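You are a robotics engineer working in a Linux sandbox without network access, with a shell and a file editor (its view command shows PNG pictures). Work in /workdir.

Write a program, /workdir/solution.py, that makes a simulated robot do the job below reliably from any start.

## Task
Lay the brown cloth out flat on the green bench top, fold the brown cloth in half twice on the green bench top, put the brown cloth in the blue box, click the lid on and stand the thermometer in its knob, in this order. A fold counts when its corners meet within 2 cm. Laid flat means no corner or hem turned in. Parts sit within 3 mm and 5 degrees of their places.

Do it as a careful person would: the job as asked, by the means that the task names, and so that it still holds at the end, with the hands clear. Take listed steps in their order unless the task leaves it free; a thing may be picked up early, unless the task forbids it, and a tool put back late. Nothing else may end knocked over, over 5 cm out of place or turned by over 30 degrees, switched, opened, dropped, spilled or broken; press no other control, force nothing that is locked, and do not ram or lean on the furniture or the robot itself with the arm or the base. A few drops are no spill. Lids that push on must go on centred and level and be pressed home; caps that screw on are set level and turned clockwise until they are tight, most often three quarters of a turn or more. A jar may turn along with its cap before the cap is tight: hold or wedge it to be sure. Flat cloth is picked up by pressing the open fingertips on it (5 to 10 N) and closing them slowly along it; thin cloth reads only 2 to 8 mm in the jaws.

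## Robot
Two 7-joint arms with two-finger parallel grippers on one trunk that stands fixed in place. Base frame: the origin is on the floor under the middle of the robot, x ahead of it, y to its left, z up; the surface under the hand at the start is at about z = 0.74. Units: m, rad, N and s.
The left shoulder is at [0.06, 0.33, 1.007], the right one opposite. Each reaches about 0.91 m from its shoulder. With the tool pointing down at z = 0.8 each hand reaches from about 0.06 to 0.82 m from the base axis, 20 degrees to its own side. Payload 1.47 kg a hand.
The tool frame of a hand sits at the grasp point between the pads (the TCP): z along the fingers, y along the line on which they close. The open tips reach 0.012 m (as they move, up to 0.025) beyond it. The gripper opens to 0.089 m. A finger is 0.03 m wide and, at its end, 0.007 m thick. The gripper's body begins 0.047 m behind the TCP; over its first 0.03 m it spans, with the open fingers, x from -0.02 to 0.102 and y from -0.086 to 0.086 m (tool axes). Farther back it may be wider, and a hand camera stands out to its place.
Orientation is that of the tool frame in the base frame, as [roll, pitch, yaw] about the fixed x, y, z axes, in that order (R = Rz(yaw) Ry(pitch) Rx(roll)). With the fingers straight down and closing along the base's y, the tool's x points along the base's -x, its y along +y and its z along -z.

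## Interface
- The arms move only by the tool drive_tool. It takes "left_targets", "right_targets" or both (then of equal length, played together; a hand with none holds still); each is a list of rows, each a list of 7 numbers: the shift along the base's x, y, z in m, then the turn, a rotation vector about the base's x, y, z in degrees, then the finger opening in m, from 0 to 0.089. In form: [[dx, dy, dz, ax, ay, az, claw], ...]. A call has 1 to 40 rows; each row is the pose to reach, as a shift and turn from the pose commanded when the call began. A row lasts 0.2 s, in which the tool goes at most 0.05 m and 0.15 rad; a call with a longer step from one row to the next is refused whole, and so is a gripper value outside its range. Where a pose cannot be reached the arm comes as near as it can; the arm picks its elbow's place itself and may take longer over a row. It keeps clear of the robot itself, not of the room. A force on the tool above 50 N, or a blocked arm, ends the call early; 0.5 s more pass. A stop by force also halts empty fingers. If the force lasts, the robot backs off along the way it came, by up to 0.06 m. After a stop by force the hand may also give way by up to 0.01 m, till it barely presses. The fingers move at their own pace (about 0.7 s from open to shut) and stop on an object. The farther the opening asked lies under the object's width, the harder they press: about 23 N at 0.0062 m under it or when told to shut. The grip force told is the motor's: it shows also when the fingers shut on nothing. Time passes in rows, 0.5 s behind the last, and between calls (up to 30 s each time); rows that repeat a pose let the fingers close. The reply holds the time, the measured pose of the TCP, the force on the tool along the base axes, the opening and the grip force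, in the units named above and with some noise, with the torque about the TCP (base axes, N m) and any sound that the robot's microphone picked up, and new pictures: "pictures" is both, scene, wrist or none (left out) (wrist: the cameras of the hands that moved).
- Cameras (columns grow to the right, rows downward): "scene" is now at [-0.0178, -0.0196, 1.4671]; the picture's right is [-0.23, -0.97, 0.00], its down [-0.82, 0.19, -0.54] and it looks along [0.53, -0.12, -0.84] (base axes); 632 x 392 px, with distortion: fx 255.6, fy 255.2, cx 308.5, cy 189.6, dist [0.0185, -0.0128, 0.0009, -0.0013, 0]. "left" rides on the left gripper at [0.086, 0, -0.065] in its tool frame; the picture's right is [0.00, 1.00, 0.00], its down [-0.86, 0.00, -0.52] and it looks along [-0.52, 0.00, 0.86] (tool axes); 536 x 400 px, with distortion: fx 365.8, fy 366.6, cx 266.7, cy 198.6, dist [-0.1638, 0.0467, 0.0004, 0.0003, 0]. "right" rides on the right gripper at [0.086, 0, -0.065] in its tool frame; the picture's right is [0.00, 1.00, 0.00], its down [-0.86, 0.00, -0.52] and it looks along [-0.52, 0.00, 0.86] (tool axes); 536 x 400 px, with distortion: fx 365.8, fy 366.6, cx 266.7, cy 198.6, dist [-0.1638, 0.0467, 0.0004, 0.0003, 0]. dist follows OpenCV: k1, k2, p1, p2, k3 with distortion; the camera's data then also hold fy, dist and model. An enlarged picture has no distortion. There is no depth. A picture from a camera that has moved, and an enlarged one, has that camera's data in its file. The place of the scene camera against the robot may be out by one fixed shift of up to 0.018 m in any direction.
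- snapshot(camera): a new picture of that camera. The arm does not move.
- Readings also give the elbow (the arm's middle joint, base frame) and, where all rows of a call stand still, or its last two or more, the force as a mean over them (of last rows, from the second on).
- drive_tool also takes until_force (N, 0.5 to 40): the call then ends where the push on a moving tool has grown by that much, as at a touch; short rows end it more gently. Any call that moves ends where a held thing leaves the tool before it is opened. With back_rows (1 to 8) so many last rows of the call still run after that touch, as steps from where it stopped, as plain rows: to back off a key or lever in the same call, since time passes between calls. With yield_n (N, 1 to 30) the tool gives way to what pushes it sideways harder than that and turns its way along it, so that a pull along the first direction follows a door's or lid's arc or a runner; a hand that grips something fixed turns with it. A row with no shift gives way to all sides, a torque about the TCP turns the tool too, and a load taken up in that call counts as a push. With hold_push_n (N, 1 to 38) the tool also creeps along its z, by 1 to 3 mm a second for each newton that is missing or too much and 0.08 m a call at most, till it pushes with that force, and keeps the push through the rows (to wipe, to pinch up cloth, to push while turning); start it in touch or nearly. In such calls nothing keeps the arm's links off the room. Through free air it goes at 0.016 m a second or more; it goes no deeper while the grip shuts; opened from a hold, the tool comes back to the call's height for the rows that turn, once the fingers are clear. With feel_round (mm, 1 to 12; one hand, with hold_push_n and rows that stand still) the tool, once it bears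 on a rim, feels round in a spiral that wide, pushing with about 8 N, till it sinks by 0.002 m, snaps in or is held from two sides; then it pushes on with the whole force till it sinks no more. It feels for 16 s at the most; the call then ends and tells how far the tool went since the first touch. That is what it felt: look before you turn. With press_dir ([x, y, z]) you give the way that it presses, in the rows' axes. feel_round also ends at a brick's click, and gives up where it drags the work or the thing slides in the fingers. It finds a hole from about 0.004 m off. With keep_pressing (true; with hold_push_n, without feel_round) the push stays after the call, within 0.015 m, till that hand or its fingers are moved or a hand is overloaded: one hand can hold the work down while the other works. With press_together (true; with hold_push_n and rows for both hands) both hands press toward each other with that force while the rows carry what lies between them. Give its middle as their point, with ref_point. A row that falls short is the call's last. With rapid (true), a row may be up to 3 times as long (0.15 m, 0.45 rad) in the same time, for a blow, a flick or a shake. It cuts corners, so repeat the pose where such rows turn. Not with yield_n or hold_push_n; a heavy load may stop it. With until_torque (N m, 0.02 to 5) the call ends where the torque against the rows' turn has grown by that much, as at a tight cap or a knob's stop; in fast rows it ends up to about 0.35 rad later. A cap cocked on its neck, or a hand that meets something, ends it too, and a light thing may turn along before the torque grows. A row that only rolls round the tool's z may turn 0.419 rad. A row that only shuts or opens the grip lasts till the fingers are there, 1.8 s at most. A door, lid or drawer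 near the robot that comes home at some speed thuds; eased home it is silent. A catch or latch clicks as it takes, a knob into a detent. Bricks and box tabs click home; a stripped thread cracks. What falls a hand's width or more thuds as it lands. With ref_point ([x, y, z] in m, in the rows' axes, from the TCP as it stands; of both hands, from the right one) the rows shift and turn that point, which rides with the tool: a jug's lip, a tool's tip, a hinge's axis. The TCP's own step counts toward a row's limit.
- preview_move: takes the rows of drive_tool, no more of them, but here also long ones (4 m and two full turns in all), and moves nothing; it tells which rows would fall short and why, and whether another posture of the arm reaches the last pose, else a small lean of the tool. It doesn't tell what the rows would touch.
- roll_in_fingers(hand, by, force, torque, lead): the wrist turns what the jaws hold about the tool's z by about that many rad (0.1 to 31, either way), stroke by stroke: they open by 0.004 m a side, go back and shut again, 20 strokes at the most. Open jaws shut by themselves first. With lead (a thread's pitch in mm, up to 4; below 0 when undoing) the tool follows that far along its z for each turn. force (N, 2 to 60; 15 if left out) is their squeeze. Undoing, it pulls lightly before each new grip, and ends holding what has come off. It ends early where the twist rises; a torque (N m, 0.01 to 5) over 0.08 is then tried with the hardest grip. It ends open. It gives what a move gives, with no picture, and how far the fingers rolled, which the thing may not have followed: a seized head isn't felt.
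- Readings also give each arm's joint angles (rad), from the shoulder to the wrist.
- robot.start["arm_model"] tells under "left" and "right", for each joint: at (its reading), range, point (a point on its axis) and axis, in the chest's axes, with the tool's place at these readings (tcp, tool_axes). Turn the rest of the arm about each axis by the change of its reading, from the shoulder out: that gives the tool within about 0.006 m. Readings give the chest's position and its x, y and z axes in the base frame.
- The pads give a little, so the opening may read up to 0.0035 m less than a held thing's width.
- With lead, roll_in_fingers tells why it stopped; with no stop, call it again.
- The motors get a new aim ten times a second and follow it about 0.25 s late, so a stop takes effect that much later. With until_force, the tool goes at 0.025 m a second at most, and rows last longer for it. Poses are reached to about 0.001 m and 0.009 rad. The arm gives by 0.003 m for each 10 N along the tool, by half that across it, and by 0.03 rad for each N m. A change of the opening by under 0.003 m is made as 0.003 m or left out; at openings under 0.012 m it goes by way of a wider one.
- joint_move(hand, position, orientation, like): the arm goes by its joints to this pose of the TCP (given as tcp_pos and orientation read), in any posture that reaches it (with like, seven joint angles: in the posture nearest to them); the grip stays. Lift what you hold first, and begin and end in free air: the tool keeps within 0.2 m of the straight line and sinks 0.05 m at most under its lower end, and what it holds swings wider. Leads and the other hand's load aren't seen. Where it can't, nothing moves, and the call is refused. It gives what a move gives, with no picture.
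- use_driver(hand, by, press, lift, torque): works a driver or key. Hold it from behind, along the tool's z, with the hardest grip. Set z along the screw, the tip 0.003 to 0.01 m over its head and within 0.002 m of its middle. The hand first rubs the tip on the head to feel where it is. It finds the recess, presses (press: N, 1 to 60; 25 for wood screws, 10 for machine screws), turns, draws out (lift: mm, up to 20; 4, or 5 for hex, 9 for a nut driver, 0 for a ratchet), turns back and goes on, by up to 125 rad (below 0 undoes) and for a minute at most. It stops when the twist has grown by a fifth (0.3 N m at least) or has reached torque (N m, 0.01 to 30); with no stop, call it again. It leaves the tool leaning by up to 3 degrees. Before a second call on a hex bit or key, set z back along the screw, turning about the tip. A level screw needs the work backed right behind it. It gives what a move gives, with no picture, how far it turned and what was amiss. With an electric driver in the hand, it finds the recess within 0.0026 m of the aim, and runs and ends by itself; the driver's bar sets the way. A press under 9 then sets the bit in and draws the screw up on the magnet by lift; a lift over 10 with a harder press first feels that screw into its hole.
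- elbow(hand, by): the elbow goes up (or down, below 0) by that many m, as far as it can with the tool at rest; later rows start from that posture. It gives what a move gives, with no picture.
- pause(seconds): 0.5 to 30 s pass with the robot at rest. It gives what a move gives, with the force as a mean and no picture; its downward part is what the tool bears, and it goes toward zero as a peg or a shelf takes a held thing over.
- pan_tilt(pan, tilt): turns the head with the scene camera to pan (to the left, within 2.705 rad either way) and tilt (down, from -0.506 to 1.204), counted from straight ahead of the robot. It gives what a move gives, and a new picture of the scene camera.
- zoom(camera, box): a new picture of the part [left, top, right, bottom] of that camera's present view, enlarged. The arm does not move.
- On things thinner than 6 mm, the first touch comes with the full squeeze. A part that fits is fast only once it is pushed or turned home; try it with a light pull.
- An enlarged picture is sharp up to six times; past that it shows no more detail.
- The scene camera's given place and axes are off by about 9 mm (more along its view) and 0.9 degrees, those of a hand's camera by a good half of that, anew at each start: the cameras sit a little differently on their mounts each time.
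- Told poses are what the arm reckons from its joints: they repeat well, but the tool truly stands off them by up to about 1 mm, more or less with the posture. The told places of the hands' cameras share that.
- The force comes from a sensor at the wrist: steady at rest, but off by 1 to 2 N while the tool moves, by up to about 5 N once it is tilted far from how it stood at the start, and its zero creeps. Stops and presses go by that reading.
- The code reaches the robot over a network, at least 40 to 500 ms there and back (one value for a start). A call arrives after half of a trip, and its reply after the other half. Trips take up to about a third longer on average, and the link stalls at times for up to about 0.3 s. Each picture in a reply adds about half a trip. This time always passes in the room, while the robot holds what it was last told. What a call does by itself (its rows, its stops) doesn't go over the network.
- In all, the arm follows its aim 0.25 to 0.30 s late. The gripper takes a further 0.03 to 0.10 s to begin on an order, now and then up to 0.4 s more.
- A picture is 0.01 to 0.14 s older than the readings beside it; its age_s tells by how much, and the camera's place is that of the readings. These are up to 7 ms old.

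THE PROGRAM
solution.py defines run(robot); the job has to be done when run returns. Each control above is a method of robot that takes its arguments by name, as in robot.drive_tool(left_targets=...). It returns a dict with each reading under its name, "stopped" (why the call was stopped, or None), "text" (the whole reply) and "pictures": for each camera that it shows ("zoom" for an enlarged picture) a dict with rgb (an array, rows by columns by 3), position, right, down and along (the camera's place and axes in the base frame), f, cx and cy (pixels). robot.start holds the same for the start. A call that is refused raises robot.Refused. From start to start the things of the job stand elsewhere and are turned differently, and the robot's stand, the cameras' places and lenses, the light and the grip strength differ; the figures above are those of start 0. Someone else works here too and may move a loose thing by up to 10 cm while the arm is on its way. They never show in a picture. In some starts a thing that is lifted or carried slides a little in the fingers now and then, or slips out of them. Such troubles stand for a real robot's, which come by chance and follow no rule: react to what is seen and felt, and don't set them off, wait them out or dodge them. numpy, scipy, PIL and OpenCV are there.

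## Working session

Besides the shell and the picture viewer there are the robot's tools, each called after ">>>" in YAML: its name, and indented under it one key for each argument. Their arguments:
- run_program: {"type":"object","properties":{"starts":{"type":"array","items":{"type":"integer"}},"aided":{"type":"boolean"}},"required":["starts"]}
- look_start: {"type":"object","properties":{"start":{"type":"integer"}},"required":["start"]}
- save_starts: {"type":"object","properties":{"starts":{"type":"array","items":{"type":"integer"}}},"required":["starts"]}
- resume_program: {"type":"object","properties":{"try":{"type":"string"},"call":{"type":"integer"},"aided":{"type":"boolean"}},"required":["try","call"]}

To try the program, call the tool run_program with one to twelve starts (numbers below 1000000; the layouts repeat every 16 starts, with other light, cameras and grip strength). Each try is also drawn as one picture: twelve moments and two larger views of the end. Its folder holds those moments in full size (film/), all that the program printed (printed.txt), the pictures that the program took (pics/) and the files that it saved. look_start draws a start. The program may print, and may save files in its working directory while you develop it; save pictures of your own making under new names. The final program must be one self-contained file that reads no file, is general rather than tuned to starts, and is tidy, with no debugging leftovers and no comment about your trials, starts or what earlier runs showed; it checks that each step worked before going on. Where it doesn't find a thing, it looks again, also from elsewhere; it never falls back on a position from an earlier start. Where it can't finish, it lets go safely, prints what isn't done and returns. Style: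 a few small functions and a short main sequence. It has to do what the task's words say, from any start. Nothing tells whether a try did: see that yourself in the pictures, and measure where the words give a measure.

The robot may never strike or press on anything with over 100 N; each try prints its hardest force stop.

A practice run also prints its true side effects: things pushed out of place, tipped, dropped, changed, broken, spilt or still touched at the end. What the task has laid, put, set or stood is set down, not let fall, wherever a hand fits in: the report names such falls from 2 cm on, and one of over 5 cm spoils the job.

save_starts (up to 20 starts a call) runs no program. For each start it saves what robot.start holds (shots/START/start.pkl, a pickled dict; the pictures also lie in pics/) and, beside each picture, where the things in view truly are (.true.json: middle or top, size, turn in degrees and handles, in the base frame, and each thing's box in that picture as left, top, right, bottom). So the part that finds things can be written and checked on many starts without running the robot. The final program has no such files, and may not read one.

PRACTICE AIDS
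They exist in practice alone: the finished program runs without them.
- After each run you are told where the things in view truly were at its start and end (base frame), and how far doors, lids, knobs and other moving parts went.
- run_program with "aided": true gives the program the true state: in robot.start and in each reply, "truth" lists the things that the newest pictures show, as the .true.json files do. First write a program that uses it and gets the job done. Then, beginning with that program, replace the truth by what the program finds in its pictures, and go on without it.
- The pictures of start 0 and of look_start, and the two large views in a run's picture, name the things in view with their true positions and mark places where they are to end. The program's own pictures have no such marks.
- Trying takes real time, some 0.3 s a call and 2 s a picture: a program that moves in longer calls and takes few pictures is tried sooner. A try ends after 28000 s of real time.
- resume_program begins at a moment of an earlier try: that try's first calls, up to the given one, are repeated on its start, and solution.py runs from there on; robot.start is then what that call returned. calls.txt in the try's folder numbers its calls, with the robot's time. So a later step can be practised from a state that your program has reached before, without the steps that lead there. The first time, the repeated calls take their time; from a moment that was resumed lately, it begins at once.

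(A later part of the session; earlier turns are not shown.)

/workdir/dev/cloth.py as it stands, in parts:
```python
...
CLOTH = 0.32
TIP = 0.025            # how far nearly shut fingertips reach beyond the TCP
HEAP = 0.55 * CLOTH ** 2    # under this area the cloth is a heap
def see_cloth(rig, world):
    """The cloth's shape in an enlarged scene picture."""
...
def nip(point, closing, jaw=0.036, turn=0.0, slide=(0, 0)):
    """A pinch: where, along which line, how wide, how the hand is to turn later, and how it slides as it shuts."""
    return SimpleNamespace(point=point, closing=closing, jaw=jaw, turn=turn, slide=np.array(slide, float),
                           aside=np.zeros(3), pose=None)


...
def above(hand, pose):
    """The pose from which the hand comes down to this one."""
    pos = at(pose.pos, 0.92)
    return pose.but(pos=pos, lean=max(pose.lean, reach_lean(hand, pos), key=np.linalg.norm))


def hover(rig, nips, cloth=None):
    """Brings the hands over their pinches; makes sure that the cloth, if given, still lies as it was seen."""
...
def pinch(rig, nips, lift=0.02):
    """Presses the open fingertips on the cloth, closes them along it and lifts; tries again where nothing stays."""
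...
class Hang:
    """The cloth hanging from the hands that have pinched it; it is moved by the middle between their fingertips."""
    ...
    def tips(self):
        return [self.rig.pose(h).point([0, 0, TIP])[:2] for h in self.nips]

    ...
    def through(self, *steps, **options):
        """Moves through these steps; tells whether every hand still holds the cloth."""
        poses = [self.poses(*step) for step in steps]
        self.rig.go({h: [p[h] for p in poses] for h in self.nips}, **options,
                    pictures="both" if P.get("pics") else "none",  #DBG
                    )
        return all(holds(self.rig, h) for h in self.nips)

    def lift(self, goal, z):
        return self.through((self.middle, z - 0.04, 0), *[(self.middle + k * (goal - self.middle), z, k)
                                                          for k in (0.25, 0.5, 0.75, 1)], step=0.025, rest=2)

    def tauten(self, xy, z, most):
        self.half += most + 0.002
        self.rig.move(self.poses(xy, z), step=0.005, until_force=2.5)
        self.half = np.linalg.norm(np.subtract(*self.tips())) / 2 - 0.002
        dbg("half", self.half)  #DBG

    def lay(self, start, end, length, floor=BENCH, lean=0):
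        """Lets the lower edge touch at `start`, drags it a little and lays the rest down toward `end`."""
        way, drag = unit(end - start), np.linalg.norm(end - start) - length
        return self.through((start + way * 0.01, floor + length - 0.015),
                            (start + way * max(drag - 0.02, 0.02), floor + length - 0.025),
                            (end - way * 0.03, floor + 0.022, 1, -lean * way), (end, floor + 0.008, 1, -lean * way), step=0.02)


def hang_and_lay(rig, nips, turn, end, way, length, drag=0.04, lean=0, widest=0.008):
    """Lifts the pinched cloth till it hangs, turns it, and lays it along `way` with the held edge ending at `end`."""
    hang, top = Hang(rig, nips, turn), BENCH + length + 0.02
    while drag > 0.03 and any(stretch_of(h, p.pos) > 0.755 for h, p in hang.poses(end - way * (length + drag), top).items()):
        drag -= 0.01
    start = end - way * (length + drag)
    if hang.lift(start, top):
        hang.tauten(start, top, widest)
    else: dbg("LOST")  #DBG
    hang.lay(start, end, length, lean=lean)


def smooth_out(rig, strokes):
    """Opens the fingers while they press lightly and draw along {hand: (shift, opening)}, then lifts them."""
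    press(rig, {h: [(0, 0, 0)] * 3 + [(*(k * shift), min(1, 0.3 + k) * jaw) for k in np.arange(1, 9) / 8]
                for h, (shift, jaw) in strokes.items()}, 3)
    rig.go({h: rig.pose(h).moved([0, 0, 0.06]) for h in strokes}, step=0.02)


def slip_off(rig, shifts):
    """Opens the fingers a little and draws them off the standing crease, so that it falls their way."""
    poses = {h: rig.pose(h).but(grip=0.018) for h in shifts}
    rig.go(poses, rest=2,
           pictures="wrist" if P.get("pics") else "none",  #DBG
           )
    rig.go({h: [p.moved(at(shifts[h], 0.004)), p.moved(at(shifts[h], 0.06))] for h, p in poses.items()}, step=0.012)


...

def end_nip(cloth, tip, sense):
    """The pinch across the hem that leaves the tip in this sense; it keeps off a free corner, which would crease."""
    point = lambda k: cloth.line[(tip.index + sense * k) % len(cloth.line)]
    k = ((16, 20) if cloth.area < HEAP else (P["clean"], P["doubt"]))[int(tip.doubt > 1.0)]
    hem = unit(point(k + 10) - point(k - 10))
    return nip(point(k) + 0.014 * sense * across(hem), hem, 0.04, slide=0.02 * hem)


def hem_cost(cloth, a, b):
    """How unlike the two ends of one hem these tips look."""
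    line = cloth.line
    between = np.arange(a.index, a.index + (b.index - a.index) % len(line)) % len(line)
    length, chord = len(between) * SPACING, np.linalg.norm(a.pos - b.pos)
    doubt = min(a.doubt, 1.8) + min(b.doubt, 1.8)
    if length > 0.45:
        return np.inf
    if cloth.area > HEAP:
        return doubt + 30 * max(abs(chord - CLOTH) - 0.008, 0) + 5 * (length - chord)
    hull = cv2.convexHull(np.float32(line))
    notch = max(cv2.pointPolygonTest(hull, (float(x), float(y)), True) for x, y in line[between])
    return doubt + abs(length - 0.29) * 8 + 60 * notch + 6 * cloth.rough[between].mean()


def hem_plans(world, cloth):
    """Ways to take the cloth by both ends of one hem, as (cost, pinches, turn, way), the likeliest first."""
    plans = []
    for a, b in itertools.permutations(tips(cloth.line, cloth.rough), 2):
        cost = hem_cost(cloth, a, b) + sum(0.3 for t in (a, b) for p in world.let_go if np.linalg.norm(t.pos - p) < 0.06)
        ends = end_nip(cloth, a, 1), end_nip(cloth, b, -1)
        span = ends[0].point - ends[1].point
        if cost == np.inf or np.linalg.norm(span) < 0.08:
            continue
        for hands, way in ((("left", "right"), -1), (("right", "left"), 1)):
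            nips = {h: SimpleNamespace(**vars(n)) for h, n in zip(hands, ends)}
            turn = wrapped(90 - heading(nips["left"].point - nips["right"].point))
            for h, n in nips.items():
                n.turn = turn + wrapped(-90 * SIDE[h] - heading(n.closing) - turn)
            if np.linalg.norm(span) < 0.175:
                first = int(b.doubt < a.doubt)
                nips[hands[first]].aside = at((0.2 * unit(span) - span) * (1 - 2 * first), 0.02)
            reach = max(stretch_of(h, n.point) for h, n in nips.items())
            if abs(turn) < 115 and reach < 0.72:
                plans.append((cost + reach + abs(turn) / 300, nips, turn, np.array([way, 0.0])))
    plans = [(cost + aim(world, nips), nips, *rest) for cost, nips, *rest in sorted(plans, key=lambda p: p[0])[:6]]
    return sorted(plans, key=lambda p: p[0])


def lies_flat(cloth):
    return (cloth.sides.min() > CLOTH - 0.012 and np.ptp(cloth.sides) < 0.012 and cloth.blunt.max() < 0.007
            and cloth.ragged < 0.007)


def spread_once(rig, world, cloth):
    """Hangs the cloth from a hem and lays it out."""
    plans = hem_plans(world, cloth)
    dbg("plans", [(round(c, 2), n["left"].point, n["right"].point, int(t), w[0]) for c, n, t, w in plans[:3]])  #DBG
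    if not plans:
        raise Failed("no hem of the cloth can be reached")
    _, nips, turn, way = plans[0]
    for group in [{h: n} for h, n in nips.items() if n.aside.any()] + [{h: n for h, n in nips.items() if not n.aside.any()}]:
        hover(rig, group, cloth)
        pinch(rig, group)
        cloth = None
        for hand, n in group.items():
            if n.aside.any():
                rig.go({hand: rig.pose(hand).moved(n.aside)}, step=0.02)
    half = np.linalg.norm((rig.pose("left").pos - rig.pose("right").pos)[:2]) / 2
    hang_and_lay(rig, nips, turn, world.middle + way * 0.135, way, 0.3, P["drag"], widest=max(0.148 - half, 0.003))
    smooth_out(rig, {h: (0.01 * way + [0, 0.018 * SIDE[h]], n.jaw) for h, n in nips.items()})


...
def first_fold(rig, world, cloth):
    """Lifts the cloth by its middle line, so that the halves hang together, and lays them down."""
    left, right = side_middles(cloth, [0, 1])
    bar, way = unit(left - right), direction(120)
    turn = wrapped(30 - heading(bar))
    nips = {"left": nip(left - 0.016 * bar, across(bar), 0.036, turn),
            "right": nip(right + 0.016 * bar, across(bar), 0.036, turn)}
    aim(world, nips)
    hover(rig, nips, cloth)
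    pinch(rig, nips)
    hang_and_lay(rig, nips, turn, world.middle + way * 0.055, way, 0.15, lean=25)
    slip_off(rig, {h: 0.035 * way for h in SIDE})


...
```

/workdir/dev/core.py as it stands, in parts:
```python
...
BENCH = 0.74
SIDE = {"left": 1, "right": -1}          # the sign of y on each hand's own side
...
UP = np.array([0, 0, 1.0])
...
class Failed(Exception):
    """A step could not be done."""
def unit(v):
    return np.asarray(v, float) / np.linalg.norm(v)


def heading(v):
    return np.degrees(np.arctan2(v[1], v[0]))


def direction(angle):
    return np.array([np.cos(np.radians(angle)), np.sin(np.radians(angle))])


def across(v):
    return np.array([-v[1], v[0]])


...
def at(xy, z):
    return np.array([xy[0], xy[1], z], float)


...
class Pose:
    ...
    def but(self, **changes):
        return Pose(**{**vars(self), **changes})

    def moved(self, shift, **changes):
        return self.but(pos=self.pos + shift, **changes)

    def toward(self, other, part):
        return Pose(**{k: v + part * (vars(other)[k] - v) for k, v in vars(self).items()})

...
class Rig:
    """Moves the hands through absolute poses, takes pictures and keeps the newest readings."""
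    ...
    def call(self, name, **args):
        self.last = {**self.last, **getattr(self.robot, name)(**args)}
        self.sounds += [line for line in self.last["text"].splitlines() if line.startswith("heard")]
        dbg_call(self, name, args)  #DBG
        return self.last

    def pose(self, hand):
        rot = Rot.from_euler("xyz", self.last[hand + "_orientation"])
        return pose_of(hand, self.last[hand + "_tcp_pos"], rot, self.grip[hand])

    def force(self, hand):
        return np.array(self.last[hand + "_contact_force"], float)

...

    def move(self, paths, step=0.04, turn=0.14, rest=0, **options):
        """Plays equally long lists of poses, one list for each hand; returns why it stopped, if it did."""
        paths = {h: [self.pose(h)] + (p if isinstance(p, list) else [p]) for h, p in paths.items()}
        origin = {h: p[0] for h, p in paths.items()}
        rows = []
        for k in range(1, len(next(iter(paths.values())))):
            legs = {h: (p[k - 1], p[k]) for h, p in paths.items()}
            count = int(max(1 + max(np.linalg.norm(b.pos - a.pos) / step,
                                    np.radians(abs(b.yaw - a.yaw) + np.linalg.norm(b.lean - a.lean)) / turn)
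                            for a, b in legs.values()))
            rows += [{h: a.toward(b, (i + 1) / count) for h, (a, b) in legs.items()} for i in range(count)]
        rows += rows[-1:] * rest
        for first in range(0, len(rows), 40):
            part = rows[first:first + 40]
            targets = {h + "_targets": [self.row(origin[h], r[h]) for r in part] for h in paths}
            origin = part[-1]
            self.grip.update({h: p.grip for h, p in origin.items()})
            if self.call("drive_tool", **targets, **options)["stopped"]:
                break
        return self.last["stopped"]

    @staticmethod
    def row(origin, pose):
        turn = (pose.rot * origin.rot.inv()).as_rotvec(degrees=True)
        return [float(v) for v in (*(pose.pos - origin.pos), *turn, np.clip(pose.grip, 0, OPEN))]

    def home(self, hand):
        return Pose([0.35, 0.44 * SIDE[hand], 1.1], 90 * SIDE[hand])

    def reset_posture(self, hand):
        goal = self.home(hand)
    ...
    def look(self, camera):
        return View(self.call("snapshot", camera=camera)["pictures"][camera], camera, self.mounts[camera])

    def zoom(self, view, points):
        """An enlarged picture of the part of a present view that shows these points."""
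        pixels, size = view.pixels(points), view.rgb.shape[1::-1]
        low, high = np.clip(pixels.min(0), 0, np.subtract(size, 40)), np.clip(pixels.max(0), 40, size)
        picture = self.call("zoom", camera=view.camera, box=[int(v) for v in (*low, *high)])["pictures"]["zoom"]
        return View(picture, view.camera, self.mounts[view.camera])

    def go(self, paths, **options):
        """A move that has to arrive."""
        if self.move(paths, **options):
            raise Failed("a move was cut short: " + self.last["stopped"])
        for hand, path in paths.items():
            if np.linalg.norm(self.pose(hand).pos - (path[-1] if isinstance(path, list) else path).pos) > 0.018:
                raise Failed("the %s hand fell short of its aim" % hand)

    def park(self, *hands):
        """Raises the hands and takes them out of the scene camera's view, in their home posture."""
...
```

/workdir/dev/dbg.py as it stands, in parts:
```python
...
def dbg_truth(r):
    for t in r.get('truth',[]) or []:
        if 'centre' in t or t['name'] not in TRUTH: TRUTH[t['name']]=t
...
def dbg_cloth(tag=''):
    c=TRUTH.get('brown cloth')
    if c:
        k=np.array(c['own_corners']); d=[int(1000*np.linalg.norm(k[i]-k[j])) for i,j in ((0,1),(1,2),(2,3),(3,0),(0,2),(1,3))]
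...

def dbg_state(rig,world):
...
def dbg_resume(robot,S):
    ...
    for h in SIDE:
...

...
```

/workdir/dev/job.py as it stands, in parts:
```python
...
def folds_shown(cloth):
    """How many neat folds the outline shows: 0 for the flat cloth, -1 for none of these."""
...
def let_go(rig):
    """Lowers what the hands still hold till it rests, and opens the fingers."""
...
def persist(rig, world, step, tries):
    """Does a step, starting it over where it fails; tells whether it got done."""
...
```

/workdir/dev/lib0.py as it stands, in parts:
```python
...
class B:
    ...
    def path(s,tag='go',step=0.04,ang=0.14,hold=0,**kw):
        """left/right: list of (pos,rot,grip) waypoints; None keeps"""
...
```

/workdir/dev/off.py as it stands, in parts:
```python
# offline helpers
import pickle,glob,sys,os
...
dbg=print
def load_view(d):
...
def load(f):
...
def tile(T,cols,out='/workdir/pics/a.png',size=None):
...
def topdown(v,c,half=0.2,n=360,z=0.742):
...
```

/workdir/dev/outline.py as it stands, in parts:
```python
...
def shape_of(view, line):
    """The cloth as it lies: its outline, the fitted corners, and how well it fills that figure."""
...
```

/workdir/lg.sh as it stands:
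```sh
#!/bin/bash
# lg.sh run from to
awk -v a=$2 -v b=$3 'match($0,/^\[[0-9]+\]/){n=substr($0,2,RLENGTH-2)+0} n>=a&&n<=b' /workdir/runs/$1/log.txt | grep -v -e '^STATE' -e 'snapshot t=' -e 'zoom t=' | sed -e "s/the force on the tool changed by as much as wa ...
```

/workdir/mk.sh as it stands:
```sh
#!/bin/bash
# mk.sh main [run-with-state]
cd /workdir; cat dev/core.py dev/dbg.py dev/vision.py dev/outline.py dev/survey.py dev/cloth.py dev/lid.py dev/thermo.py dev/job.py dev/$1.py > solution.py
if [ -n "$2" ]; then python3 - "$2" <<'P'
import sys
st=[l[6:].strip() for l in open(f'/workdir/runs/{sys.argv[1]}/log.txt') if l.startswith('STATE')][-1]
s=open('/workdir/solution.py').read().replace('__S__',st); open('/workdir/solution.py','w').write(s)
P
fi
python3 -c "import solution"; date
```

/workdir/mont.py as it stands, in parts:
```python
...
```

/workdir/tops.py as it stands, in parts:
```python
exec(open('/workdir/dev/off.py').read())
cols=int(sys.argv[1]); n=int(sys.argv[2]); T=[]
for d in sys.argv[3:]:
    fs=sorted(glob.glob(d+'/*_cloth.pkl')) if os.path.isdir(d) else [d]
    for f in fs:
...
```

View /workdir/runs/022_start5/film.png

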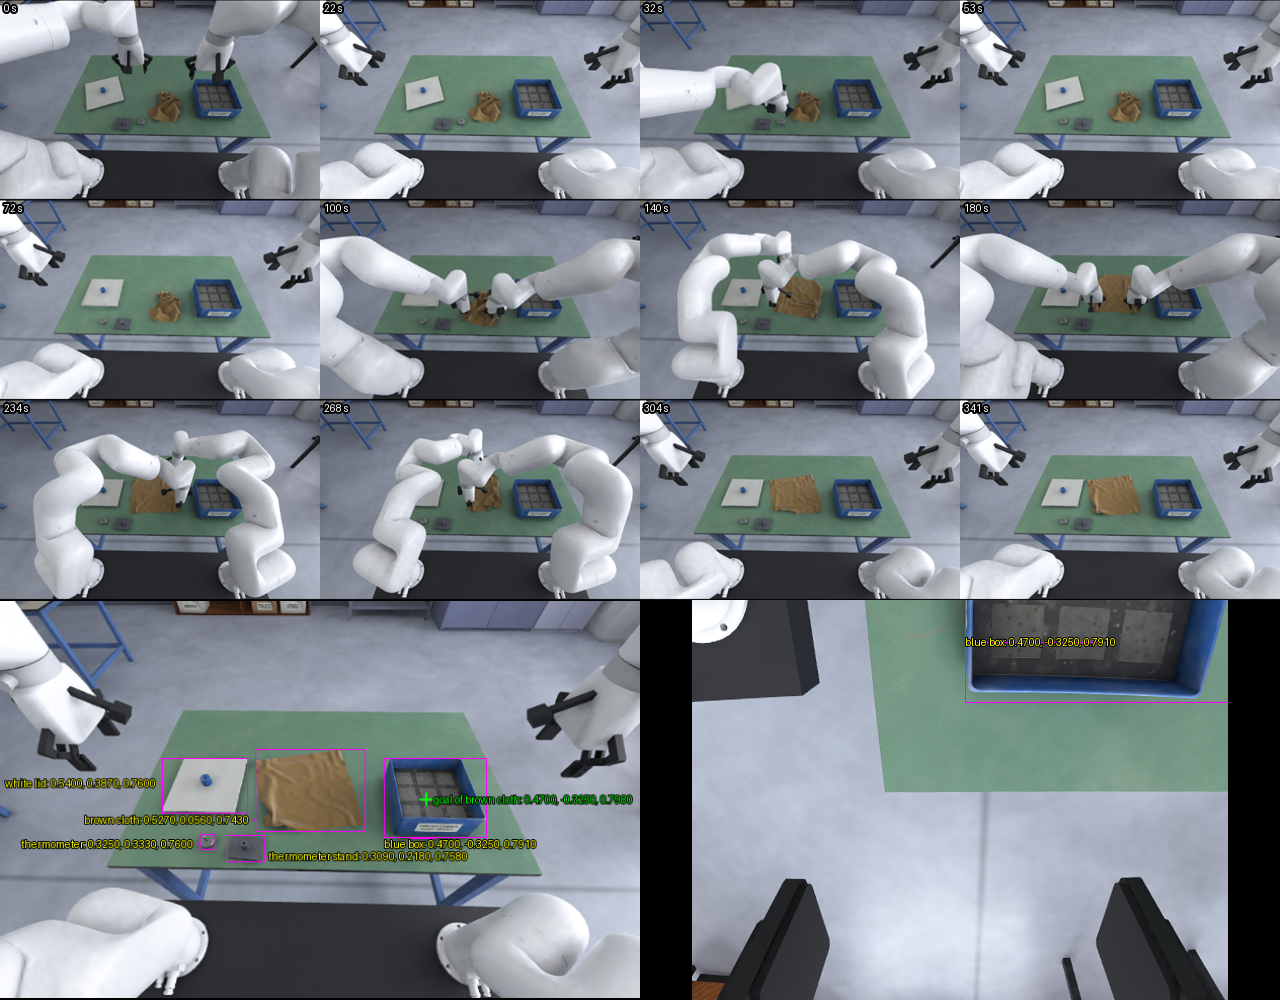

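View /workdir/pics/a.png

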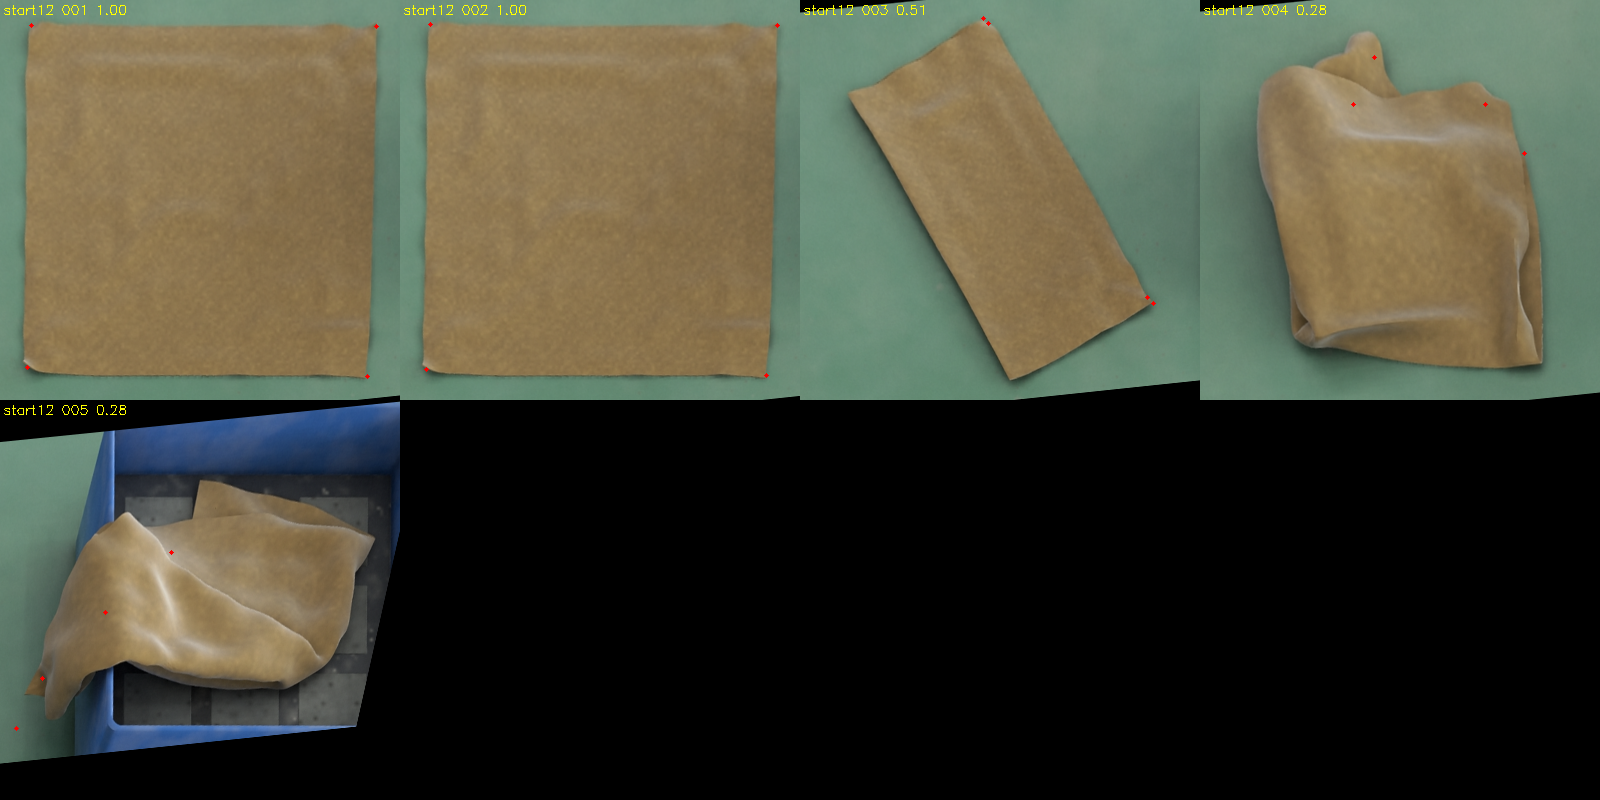

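```bash
cd /workdir && grep -n -B3 "STAGE" runs/022_start5/log.txt | grep -E "zoom|STAGE" | cut -c1-80; sed -n 108,118p runs/022_start5/calls.txt | cut -c1-120
cat > dev/x1.py <<'E'
P=dict(tilt=12,inset=0.001,bite4=0.024,tilt4=6,along=0.0,pics=False,clean=19,doubt=13,drag=0.10,rounds=7)
def side_look(rig,c,z0,z1,half=0.2):
    s=rig.look("scene"); rig.zoom(s,[at(c+[dx,dy],z) for dx in(-0.05,0.05) for dy in(-half,half) for z in(z0,z1)])
def run(robot):
    rig,world=dbg_resume(robot,__S__); world.let_go=[]
    cloth=see_cloth(rig,world)
    _,nips,turn,way=[p for p in hem_plans(world,cloth) if abs(p[2])<20 and p[3][0]<0][0]
    hover(rig,nips); pinch(rig,nips)
    hang=Hang(rig,nips,turn); c=world.middle+[0.08,0]
    hang.lift(c,BENCH+0.34); hang.tauten(c,BENCH+0.34,0.03); rig.call("pause",seconds=1)
    side_look(rig,c,BENCH,BENCH+0.36); dbg_cloth()
    way=np.array([1.0,0]); end=world.middle+way*0.135; start=end-way*0.36
    hang.through((start,BENCH+0.33),step=0.025,rest=2)
    hang.lay(start,end,0.3)
    smooth_out(rig, {h: (0.01 * way + [0, 0.018 * SIDE[h]], n.jaw) for h, n in nips.items()})
    rig.park(); see_cloth(rig,world)
    print('real',_time.time()-_T0)
E
./mk.sh x1 022_start5
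```

```text
72-[56] zoom<see_cloth<pack_cloth zoom t=73.2 5.34 times
75:STAGE -1 real 114
104-[80] zoom<see_cloth<pack_cloth zoom t=131.8 4.01 times
107:STAGE -1 real 341
128-[96] zoom<see_cloth<pack_cloth zoom t=175.9 4.37 times
131:STAGE -1 real 480
150-[110] zoom<see_cloth<pack_cloth zoom t=211.0 4.47 times
153:STAGE -1 real 596
161-[115] zoom<see_cloth<pack_cloth zoom t=226.8 4.47 times
164:STAGE -1 real 619
181-[127] zoom<see_cloth<pack_cloth zoom t=260.2 4.58 times
184:STAGE -1 real 724
204-[142] zoom<see_cloth<pack_cloth zoom t=304.0 4.38 times
207:STAGE -1 real 864
108 211.1 s snapshot
109 211.3 s zoom
110 219.5 s drive_tool
111 224.8 s drive_tool
112 226.8 s joint_move
113 226.9 s snapshot
114 227.1 s zoom
115 233.6 s drive_tool
116 233.7 s snapshot
117 235.2 s drive_tool
118 237.3 s drive_tool
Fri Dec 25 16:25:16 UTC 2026
```

>>> resume_program:
  try: "022_start5"
  call: 113
  aided: true

```text
start 5: the program ran to its end; ended at 271 s after 20 calls; force stops 0; side effects: none; picture: runs/023_start5/film.png
truly, at the start (base frame, m): brown cloth middle [0.443, -0.038, 0.755], its own corners [[0.5, 0.003, 0.741], [0.547, -0.057, 0.749], [0.336, -0.086, 0.741], [0.395, 0.085, 0.742]], 30% lying open; green bench top top [0.6, 0.0, 0.74], turned -90.0 degrees; blue box top [0.47, -0.325, 0.798], turned -90.0 degrees; thermometer middle [0.325, 0.114, 0.76], turned 130.0 degrees; white lid middle [0.54, 0.387, 0.76], turned 111.0 degrees; thermometer stand middle [0.309, 0.218, 0.758], turned -95.0 degrees; blue box middle [0.47, -0.325, 0.791], turned -90.0 degrees
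truly, at the end (base frame, m): brown cloth middle [0.586, 0.028, 0.742], its own corners [[0.664, 0.172, 0.745], [0.442, 0.193, 0.742], [0.429, -0.128, 0.741], [0.66, -0.125, 0.746]], 84% lying open; green bench top top [0.6, 0.0, 0.74], turned -90.0 degrees; blue box top [0.47, -0.325, 0.798], turned -90.0 degrees; thermometer middle [0.325, 0.333, 0.76], turned 49.0 degrees; white lid middle [0.54, 0.387, 0.76], turned 90.0 degrees; blue box middle [0.47, -0.325, 0.791], turned -90.0 degrees; thermometer stand middle [0.309, 0.218, 0.758], turned -95.0 degrees
real 701.5658247470856
```

```bash
cd /workdir; ls runs/023_start5/pics | grep png | tr '\n' ' '; ./lg.sh 023_start5 0 99 200; python3 mont.py pics/a.png 3 640 $(ls runs/023_start5/pics/*zoom.png)
```

```text
142_scene.png 143_scene.png 144_zoom.png 154_scene.png 155_zoom.png 163_scene.png 164_zoom.png    TRUE cloth  [[0.382,0.182,0.746],[0.661,0.141,0.741],[0.712,-0.115,0.747],[0.392,-0.119,0.742]] 0.96 0.756 d [282,261,320,301,443,374]
   SEEN sides [0.3294 0.3204 0.3271 0.3177] blunt [0.0031 0.0021 0.0415 0.0125] ragged 0.0292 area 1.001
[4] go<hover  t=231.9 | l [0.4045,0.1616,0.8056] y9 l[0,0] F[-0.2,-0.4,0.0] w0.0395 | r [0.4063,-0.082,0.8044] y-178 l[0,0] F[0.0,-0.2,0.1] w0.0403
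[5] go<pinch  t=233.4 | l [0.4059,0.1607,0.7696] y9 l[0,0] F[-0.5,-0.3,0.4] w0.0395 | r [0.4058,-0.0807,0.7694] y-178 l[0,0] F[0.2,-0.1,0.2] w0.0403
[6] press<pinch  t=235.5 | l [0.4066,0.1604,0.7654] y9 l[0,0] F[-1.4,-0.3,8.0] w0.04 | r [0.4073,-0.0795,0.7658] y-178 l[0,0] F[-1.5,-1.0,8.5] w0.0403
[7] press<pinch  t=239.2 | l [0.4101,0.1418,0.7663] y9 l[0,0] F[-0.1,1.9,7.9] w0.0023 | r [0.407,-0.0603,0.7663] y-178 l[0,0] F[0.0,-2.0,7.4] w0.0029
[8] pinch  t=240.5 | l [0.4089,0.1413,0.7831] y9 l[0,0] F[-0.1,-0.2,0.0] w0.0023 | r [0.4053,-0.0608,0.7819] y-178 l[0,0] F[-0.2,-0.2,-0.1] w0.0023
[9] go<through<lift  t=247.2 | l [0.6216,0.1327,1.1047] y0 l[0,0] F[0.3,-0.4,-0.5] w0.0023 | r [0.6159,-0.0651,1.1049] y-180 l[3,1] F[-0.1,-0.1,-0.1] w0.0023
[10] tauten  t=248.8 | l [0.6227,0.1455,1.1046] y0 l[0,0] F[0.1,-1.7,-0.9] w0.0023 | r [0.6161,-0.0773,1.1046] y-180 l[2,1] F[0.0,1.7,-0.2] w0.0029 stopped in row 5 (right hand): FORCE
half 0.10925903169382652
[11]  pause t=250.5
   TRUE cloth  [[0.602,0.147,1.075],[0.626,0.171,0.813],[0.634,-0.125,0.81],[0.606,-0.086,1.057]] 0.15 1.093 d [264,296,251,233,381,354]
[14] go<through  t=254.5 | l [0.3168,0.1436,1.0947] y-0 l[0,0] F[0.2,0.0,-0.5] w0.0023 | r [0.3124,-0.0761,1.0949] y-180 l[0,0] F[0.3,0.0,0.1] w0.0029
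[15] go<through<lay  t=260.8 | l [0.6778,0.1431,0.7737] y0 l[0,0] F[0.1,-0.3,-0.7] w0.0023 | r [0.6722,-0.0756,0.7729] y-180 l[0,0] F[0.0,-0.1,0.0] w0.0029
[16] press<smooth_out  t=263.7 | l [0.6879,0.1608,0.7689] y0 l[0,0] F[0.0,-0.3,-0.2] w0.04 | r [0.6827,-0.0938,0.7682] y-180 l[0,0] F[0.0,0.0,-0.1] w0.0395
[17] go<smooth_out  t=265.1 | l [0.688,0.1612,0.8291] y0 l[0,0] F[0.3,0.0,-0.1] w0.04 | r [0.6826,-0.0937,0.8276] y-180 l[0,0] F[-0.1,-0.4,-0.3] w0.0395
[18] park  t=269.1 | l [0.3497,0.4396,1.0998] y90 l[0,0] F[0.4,-0.3,-0.4] w0.0884 q[0.3,-0.6,-0.4,2.2,-0.3,1.6,-1.6] | r [0.3496,-0.4399,1.1006] y-90 l[0,0] F[0.1,0.1,0.0] w0.0889 q[-0.2,-0.6,-0.1,2.2
[19] reset_posture<park joint_move t=270.8 | r [0.3498,-0.4397,1.1004] y-90 l[0,0] F[-0.3,-0.3,-0.2] w0.0889 q[0.6,-0.7,-0.6,2.1,-0.4,1.6,-1.5]
   TRUE cloth  [[0.664,0.172,0.745],[0.442,0.193,0.742],[0.429,-0.128,0.741],[0.66,-0.125,0.746]] 0.84 0.756 d [223,321,231,297,381,385]
   SEEN sides [0.2958 0.3206 0.2754 0.3241] blunt [0.01   0.0027 0.004  0.005 ] ragged 0.0092 area 0.894
```

View /workdir/pics/a.png

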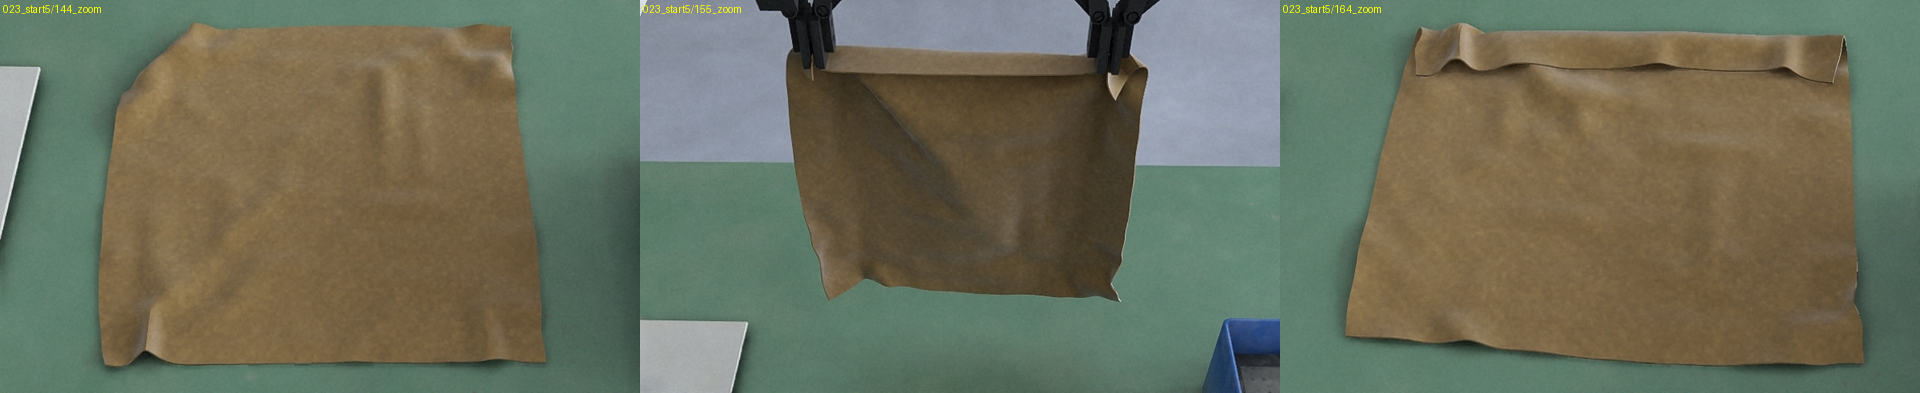

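```bash
cd /workdir && ./lg.sh 022_start5 110 126 330; cat dev/kin.py | head -50
```

```text
   TRUE cloth  [[0.382,0.182,0.746],[0.661,0.141,0.741],[0.712,-0.115,0.747],[0.392,-0.119,0.742]] 0.96 0.756 d [282,261,320,301,443,374]
   SEEN sides [0.3294 0.3205 0.327  0.3176] blunt [0.0031 0.0022 0.0416 0.0124] ragged 0.0293 area 1.001
STAGE -1 real 596
plans [((3.06),([ 0.4299,-0.1051]),([ 0.6813,-0.1004]),-91,(-1.0)),((4.01),([0.405 ,0.1615]),([ 0.4061,-0.0807]),0,(-1.0)),((4.2),([0.6965,0.1299]),([ 0.7038,-0.0785]),-1,(1.0))]
[111] go<hover<spread_once  t=219.5 | l [0.4275,-0.0884,0.925] y262 l[0,0] F[-0.4,-0.5,-0.1] w0.0411 | r [0.6825,-0.1003,0.9202] y-91 l[0,0] F[0.2,-0.3,0.0] w0.0408 left hand SHORT: row 23 (row 23: the arm would meet the other arm; short by 0.018 m and 0.087 rad)
FAILED the left hand fell short of its aim
[112] park<pack_cloth<persist  t=224.8 | l [0.3502,0.4399,1.1004] y90 l[0,0] F[0.0,-0.4,0.0] w0.0863 q[1.6,-1.4,-0.6,2.0,-0.9,2.3,-0.8] | r [0.3491,-0.4396,1.0997] y-90 l[0,0] F[-0.1,0.1,0.0] w0.0868 q[0.2,-0.6,-0.4,2.2,-0.2,1.6,-1.7]
[113] reset_posture<park<pack_cloth joint_move t=226.8 | l [0.3499,0.4397,1.1001] y90 l[0,0] F[0.0,-0.4,0.0] w0.0863 q[0.6,-0.7,-0.6,2.1,-0.4,1.6,-1.5]
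   TRUE cloth  [[0.382,0.182,0.746],[0.661,0.141,0.741],[0.712,-0.115,0.747],[0.392,-0.119,0.742]] 0.96 0.756 d [282,261,320,301,443,374]
   SEEN sides [0.3294 0.3206 0.3271 0.3178] blunt [0.0032 0.0022 0.0413 0.0125] ragged 0.0292 area 1.001
STAGE -1 real 619
plans [((3.35),([ 0.43  ,-0.1051]),([ 0.6814,-0.1004]),-91,(-1.0)),((3.72),([0.405 ,0.1614]),([ 0.4061,-0.0808]),0,(-1.0)),((4.22),([0.678 ,0.1612]),([0.4092,0.1749]),92,(-1.0))]
[116] go<hover<spread_once  t=233.6 | l [0.43,-0.1056,0.8047] y267 l[0,0] F[-0.1,-0.2,0.0] w0.0393 | r [0.6812,-0.1008,0.8043] y-91 l[0,0] F[0.3,-0.6,-0.6] w0.0387
   stray 0
   TRUE cloth hover  0.96 0.756 d [282,261,320,301,443,374]
[118] go<pinch<spread_once  t=235.2 | l [0.4297,-0.1039,0.77] y268 l[0,0] F[0.0,0.2,-0.2] w0.0393 | r [0.6813,-0.1,0.7705] y-92 l[0,0] F[-0.1,-0.6,0.0] w0.0387
[119] press<pinch<spread_once  t=237.3 | l [0.4308,-0.1058,0.7656] y268 l[0,0] F[-0.9,1.2,8.0] w0.0395 | r [0.6828,-0.0991,0.7656] y-92 l[0,0] F[-1.2,-1.3,7.9] w0.0395
[120] press<pinch<spread_once  t=241.0 | l [0.4504,-0.108,0.766] y268 l[0,-1] F[-1.2,-1.2,7.0] w0.0023 | r [0.6643,-0.099,0.7671] y-91 l[1,0] F[1.8,-0.2,6.4] w0.0023
[121] pinch<spread_once<pack_cloth  t=242.3 | l [0.45,-0.1046,0.7804] y268 l[0,0] F[0.0,-0.2,-0.6] w0.0023 | r [0.6617,-0.0993,0.7805] y-92 l[0,0] F[-0.1,-0.4,-0.1] w0.0023
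[122] go<through<lift  t=244.4 | l [0.4508,-0.1052,0.931] y268 l[0,0] F[-0.1,-0.2,-0.2] w0.0023 | r [0.6601,-0.0995,0.9481] y-91 l[0,0] F[-0.2,-0.4,-0.5] w0.0023 left hand SHORT: row 7 (row 7: the arm would meet the other arm; short by 0.018 m and 0.0 rad)
FAILED the left hand fell short of its aim
[123] let_go<pack_cloth<persist  t=252.7 | l [0.4513,-0.1056,0.7677] y268 l[0,0] F[0.2,-0.4,0.8] w0.0023 | r [0.6603,-0.0996,0.7686] y-91 l[0,0] F[0.6,-0.2,1.6] w0.0023 stopped in row 19 (right hand): FORCE
[124] let_go<pack_cloth<persist  t=254.1 | l [0.4512,-0.1045,0.7678] y268 l[0,0] F[0.2,-0.2,0.3] w0.0276 | r [0.6603,-0.0995,0.7683] y-91 l[0,0] F[0.6,0.2,2.1] w0.0273
[125] park<pack_cloth<persist  t=260.2 | l [0.35,0.4398,1.1001] y90 l[0,0] F[-0.1,-0.2,-0.1] w0.0889 q[0.5,-0.7,-0.6,2.2,-0.3,1.6,-1.5] | r [0.3496,-0.4402,1.0997] y-90 l[0,0] F[0.1,0.1,0.0] w0.0889 q[0.1,-0.6,-0.3,2.2,-0.2,1.6,-1.7]
import numpy as np,pickle
from scipy.spatial.transform import Rotation as Rot
from scipy.optimize import least_squares
S=pickle.load(open('/workdir/shots/0/start.pkl','rb')); M=S['arm_model']; C=np.array([0,0,1.007])
def fk(h,q):
    m=M[h]; R=np.eye(3); t=np.zeros(3); pts=[]
    for i in range(7):
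        a=np.array(m['axis'][i]); a=a/np.linalg.norm(a); p=np.array(m['point'][i])
        pts.append(R@p+t+C)
        Ri=Rot.from_rotvec(a*(q[i]-m['at'][i])).as_matrix()
        t=R@(p-Ri@p)+t; R=R@Ri
    return R@np.array(m['tcp'])+t+C, R@np.array(m['tool_axes']).T, pts
DOWN=Rot.from_euler('xyz',[np.pi,0,np.pi])
def ori(yaw,lean=(0,0)):
    return Rot.from_rotvec([-lean[1],lean[0],0],degrees=True).inv()*Rot.from_euler('z',yaw,degrees=True)*DOWN
def ik(h,p,R,q0,w=0.002):
    rg=np.array(M[h]['range'])
    def f(q):
        P,Q,_=fk(h,q); return np.r_[P-p,0.2*(Rot.from_matrix(Q)*R.inv()).as_rotvec(),w*(q-q0)]
    r=least_squares(f,np.clip(q0,rg[:,0]+.01,rg[:,1]-.01),bounds=(rg[:,0],rg[:,1]))
    return r.x,np.linalg.norm(r.fun[:6])
if __name__=='__main__':
    np.set_printoptions(precision=3,suppress=True)
    q0=np.array([0.8,-0.4,-0.7,2.1,-0.3,1.4,-1.3])
    for h,s in(('left',1),('right',-1)):
        q,e=ik(h,np.array([0.42,0.33*s,1.06]),ori(90*s),q0); print(h,q,e,fk(h,q)[2][3])
    for z in (0.765,0.9,1.1,1.2):
      for lean in (0,15,30,45,60):
        R=ori(-90,(lean,0)); q=q0.copy()
        for x in np.arange(0.5,1.1,0.01):
            q,e=ik('right',np.array([x,-0.33,z]),R,q,1e-4)
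            if e>1e-3: break
        print(z,lean,R.apply([0,0,1]),'reach',round(x-0.07,2))
```

```bash
cd /workdir && grep -rn "preview_move" dev/*.py runs/*/solution.py | cut -c1-200 | head -5; grep -rln "preview" runs/*/calls.txt | head -3
```

```text
(no output)
```

```bash
cd /workdir && cp -r dev /tmp/dev_bak2 && python3 - <<'E'
s=open('dev/core.py').read()
a=s.index('    def move(self, paths'); b=s.index('    @staticmethod\n    def row(')
s=s[:a]+'''    def steps(self, paths, step, turn):
        """Cuts equally long lists of poses, one for each hand, into short steps; the present poses come first."""
        paths = {h: [self.pose(h)] + (p if isinstance(p, list) else [p]) for h, p in paths.items()}
        steps = [{h: p[0] for h, p in paths.items()}]
        for k in range(1, len(next(iter(paths.values())))):
            legs = {h: (p[k - 1], p[k]) for h, p in paths.items()}
            count = int(max(1 + max(np.linalg.norm(b.pos - a.pos) / step,
                                    np.radians(abs(b.yaw - a.yaw) + np.linalg.norm(b.lean - a.lean)) / turn)
                            for a, b in legs.values()))
            steps += [{h: a.toward(b, (i + 1) / count) for h, (a, b) in legs.items()} for i in range(count)]
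        return steps

    def targets(self, steps):
        return {h + "_targets": [self.row(origin, s[h]) for s in steps[1:]] for h, origin in steps[0].items()}

    def move(self, paths, step=0.04, turn=0.14, rest=0, **options):
        """Moves the hands through their poses; gives the reason if it is stopped."""
        steps = self.steps(paths, step, turn)
        steps += steps[-1:] * rest
        for first in range(0, len(steps) - 1, 40):
            part = steps[first:first + 41]
            self.grip.update({h: p.grip for h, p in part[-1].items()})
            if self.call("drive_tool", **self.targets(part), **options)["stopped"]:
                break
        return self.last["stopped"]

    def reaches(self, paths):
        """Whether the arms could follow these paths."""
        reply = self.robot.preview_move(**self.targets(self.steps(paths, 0.15, 0.8)))
        dbg("   PREVIEW", [k for k in reply if not k.startswith(("left_", "right_"))], reply["text"][:400])  #DBG
        return "short by" not in reply["text"]

'''+s[b:]
open('dev/core.py','w').write(s)

s=open('dev/cloth.py').read()
a=s.index('    def lay(self'); b=s.index('def hang_and_lay')
s=s[:a]+'''    def lay(self, start, end, length, floor=BENCH, lean=0):
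        """Sweeps the lower edge onto the floor at `start`, so that it trails, and lays the rest down toward `end`."""
        way, drag = unit(end - start), np.linalg.norm(end - start) - length
        sweep = min(0.035, drag / 2)
        return self.through((start + way * 0.005, floor + length + 0.003), (start + way * 2.4 * sweep, floor + length - sweep),
                            (end - way * 0.035, floor + 0.022, 1, -lean * way), (end, floor + 0.007, 1, -lean * way), step=0.02)


'''+s[b:]
s=s.replace("hang, top = Hang(rig, nips, turn), BENCH + length + 0.02","hang, top = Hang(rig, nips, turn), BENCH + length + 0.035")
s=s.replace("    hang.lay(start, end, length, lean=lean)\n","""    if P.get("hang"): rig.zoom(rig.look("scene"), [at(start + [dx, dy], z) for dx in (-0.05, 0.05) for dy in (-0.2, 0.2) for z in (BENCH, top + 0.03)]); dbg_cloth()  #DBG
    hang.lay(start, end, length, lean=lean)
""")
a=s.index('def smooth_out'); b=s.index('def slip_off')
s=s[:a]+'''def smooth_out(rig, nips):
    """Undoes the pinches: the fingers open while they press lightly and draw the cloth outward."""
    down = {h: rig.pose(h).but(pos=at(rig.pose(h).pos, BENCH + TIP)) for h in nips}
    outward = {h: -Rot.from_euler("z", n.turn, degrees=True).apply(at(n.slide + 0.003 * unit(n.slide), 0)) for h, n in nips.items()}
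    rig.go({h: [down[h]] + [down[h].moved(k * outward[h], grip=min(1, 0.2 + k) * n.jaw) for k in np.arange(1, 7) / 6]
            for h, n in nips.items()}, step=0.006, rest=1)
    dbg("   smooth", [rig.force(h)[2] for h in nips])  #DBG
    rig.go({h: rig.pose(h).moved(0.06 * UP) for h in nips}, step=0.02)


'''+s[b:]
a=s.index('def end_nip'); b=s.index('def hem_cost')
s=s[:a]+'''def end_nip(cloth, tip, sense):
    """The pinch at one end of the hem that leaves the tip in this sense: on a free corner's diagonal, else on the hem."""
    point = lambda k: cloth.line[(tip.index + sense * k) % len(cloth.line)]
    if tip.doubt < P["free"]:
        inward, hem = unit(tip.ahead + tip.behind), (tip.ahead if sense > 0 else tip.behind)
        n = nip(tip.pos + P["diag"] * inward, across(inward), P["jaw"], slide=P["jaw"] / 2 * inward)
    else:
        k = 18 if cloth.area < HEAP else 14
        hem = unit(point(k + 10) - point(k - 10))
        n = nip(point(k) + 0.014 * sense * across(hem), hem, 0.036, slide=0.018 * hem)
    n.hem = hem
    return n


'''+s[b:]
s=s.replace("return doubt + 30 * max(abs(chord - CLOTH) - 0.008, 0) + 5 * (length - chord)","return doubt + 50 * max(abs(chord - CLOTH - 0.004) - 0.008, 0) + 5 * (length - chord)")
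s=s.replace("sum(0.3 for t in (a, b)","sum(0.2 for t in (a, b)")
s=s.replace("heading(n.closing) - turn)","heading(n.hem) - turn)").replace("reach < 0.72","reach < 0.73")
s=s.replace('''    return (cloth.sides.min() > CLOTH - 0.012 and np.ptp(cloth.sides) < 0.012 and cloth.blunt.max() < 0.007
            and cloth.ragged < 0.007)''','''    return abs(cloth.sides - CLOTH - 0.005).max() < 0.012 and cloth.blunt.max() < 0.008 and cloth.ragged < 0.008''')
s=s.replace('''    if not plans:
        raise Failed("no hem of the cloth can be reached")
    _, nips, turn, way = plans[0]
''','''    for _, nips, turn, way in plans:
        if any(n.aside.any() for n in nips.values()) or rig.reaches(
                {h: [above(h, n.pose), n.pose, above(h, n.pose).moved(0.12 * UP)] for h, n in nips.items()}):
            break
    else:
        raise Failed("no hem of the cloth can be reached")
    dbg("   TAKE", {h: (n.point, n.jaw, int(n.turn)) for h, n in nips.items()}, way)  #DBG
''')
s=s.replace('''way * 0.135, way, 0.3, P["drag"], widest=max(0.148 - half, 0.003))
    smooth_out(rig, {h: (0.01 * way + [0, 0.018 * SIDE[h]], n.jaw) for h, n in nips.items()})''','''way * 0.125, way, 0.28, P["drag"], widest=max(0.148 - half, 0.003))
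    smooth_out(rig, nips)''')
s=s.replace("way, 0.15, lean=25","way, 0.14, 0.05, lean=25")
open('dev/cloth.py','w').write(s)
E
cat > dev/m2.py <<'E'
P=dict(tilt=12,inset=0.001,bite4=0.024,tilt4=6,along=0.0,pics=False,drag=0.11,rounds=7,free=1.0,diag=0.034,jaw=0.03,hang=True)
def run(robot):
    rig, world = Rig(robot), SimpleNamespace()
    dbg_truth(robot.start)
    persist(rig,world,survey,3); persist(rig,world,make_room,4); world.let_go=[]
    for k in range(5):
        cloth=see_cloth(rig,world); dbg("STAGE",lies_flat(cloth),"real %d" % (_time.time() - _T0)); dbg_state(rig,world)
        if k==4: break
        try: spread_once(rig,world,cloth)
        except Failed as e: dbg("FAILED",e); let_go(rig)
        world.let_go = [rig.pose(hand).pos[:2] for hand in SIDE]; rig.park()
E
./mk.sh m2; cat > /tmp/plans.py <<'E'
exec(open('/workdir/dev/off.py').read()); P=dict(free=1.0,diag=0.034,jaw=0.03)
T=[]
for d in sys.argv[3:]:
  for f in (sorted(glob.glob(d+'/*_cloth.pkl')) if os.path.isdir(d) else [d]):
    st=eval([l[6:] for l in open(os.path.dirname(f)+'/log.txt') if l.startswith('STATE')][-1])
    w=SimpleNamespace(**{k:np.array(v) for k,v in st['world'].items()}); w.let_go=[]
    v,line,tr=load(f); cl=shape_of(v,line); n=int(sys.argv[2])
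    c=(line.min(0)+line.max(0))/2; half=max(0.12,np.ptp(line,axis=0).max()/2+0.03); im=topdown(v,c,half,n)
    px=lambda P:(int((c[1]+half-P[1])/(2*half)*n),int((c[0]+half-P[0])/(2*half)*n))
    for t in tips(line,cl.rough): cv2.putText(im,'%.1f'%t.doubt,tuple(np.clip(np.array(px(t.pos))-[10,0],[0,25],[n-25,n-3]).tolist()),0,0.4,(255,255,255),1)
    pl=hem_plans(w,cl)
    if pl:
        for h,k in pl[0][1].items():
            e=direction(k.pose.yaw+90)*k.jaw/2
            for s in(1,-1): cv2.line(im,px(k.point+s*e+0.015*across(unit(e))),px(k.point+s*e-0.015*across(unit(e))),(255,0,0) if h=='left' else (0,0,255),2)
    cv2.putText(im,f.split('/')[-2].split('_',1)[1]+' '+f.split('/')[-1][:3]+' %d'%folds_shown(cl),(3,12),0,0.4,(255,255,0),1); T.append(im)
tile(T,int(sys.argv[1]))
E
python3 /tmp/plans.py 7 280 runs/022_start0 runs/022_start13 runs/022_start5 runs/022_start2
```

```text
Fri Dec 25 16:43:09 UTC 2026
```

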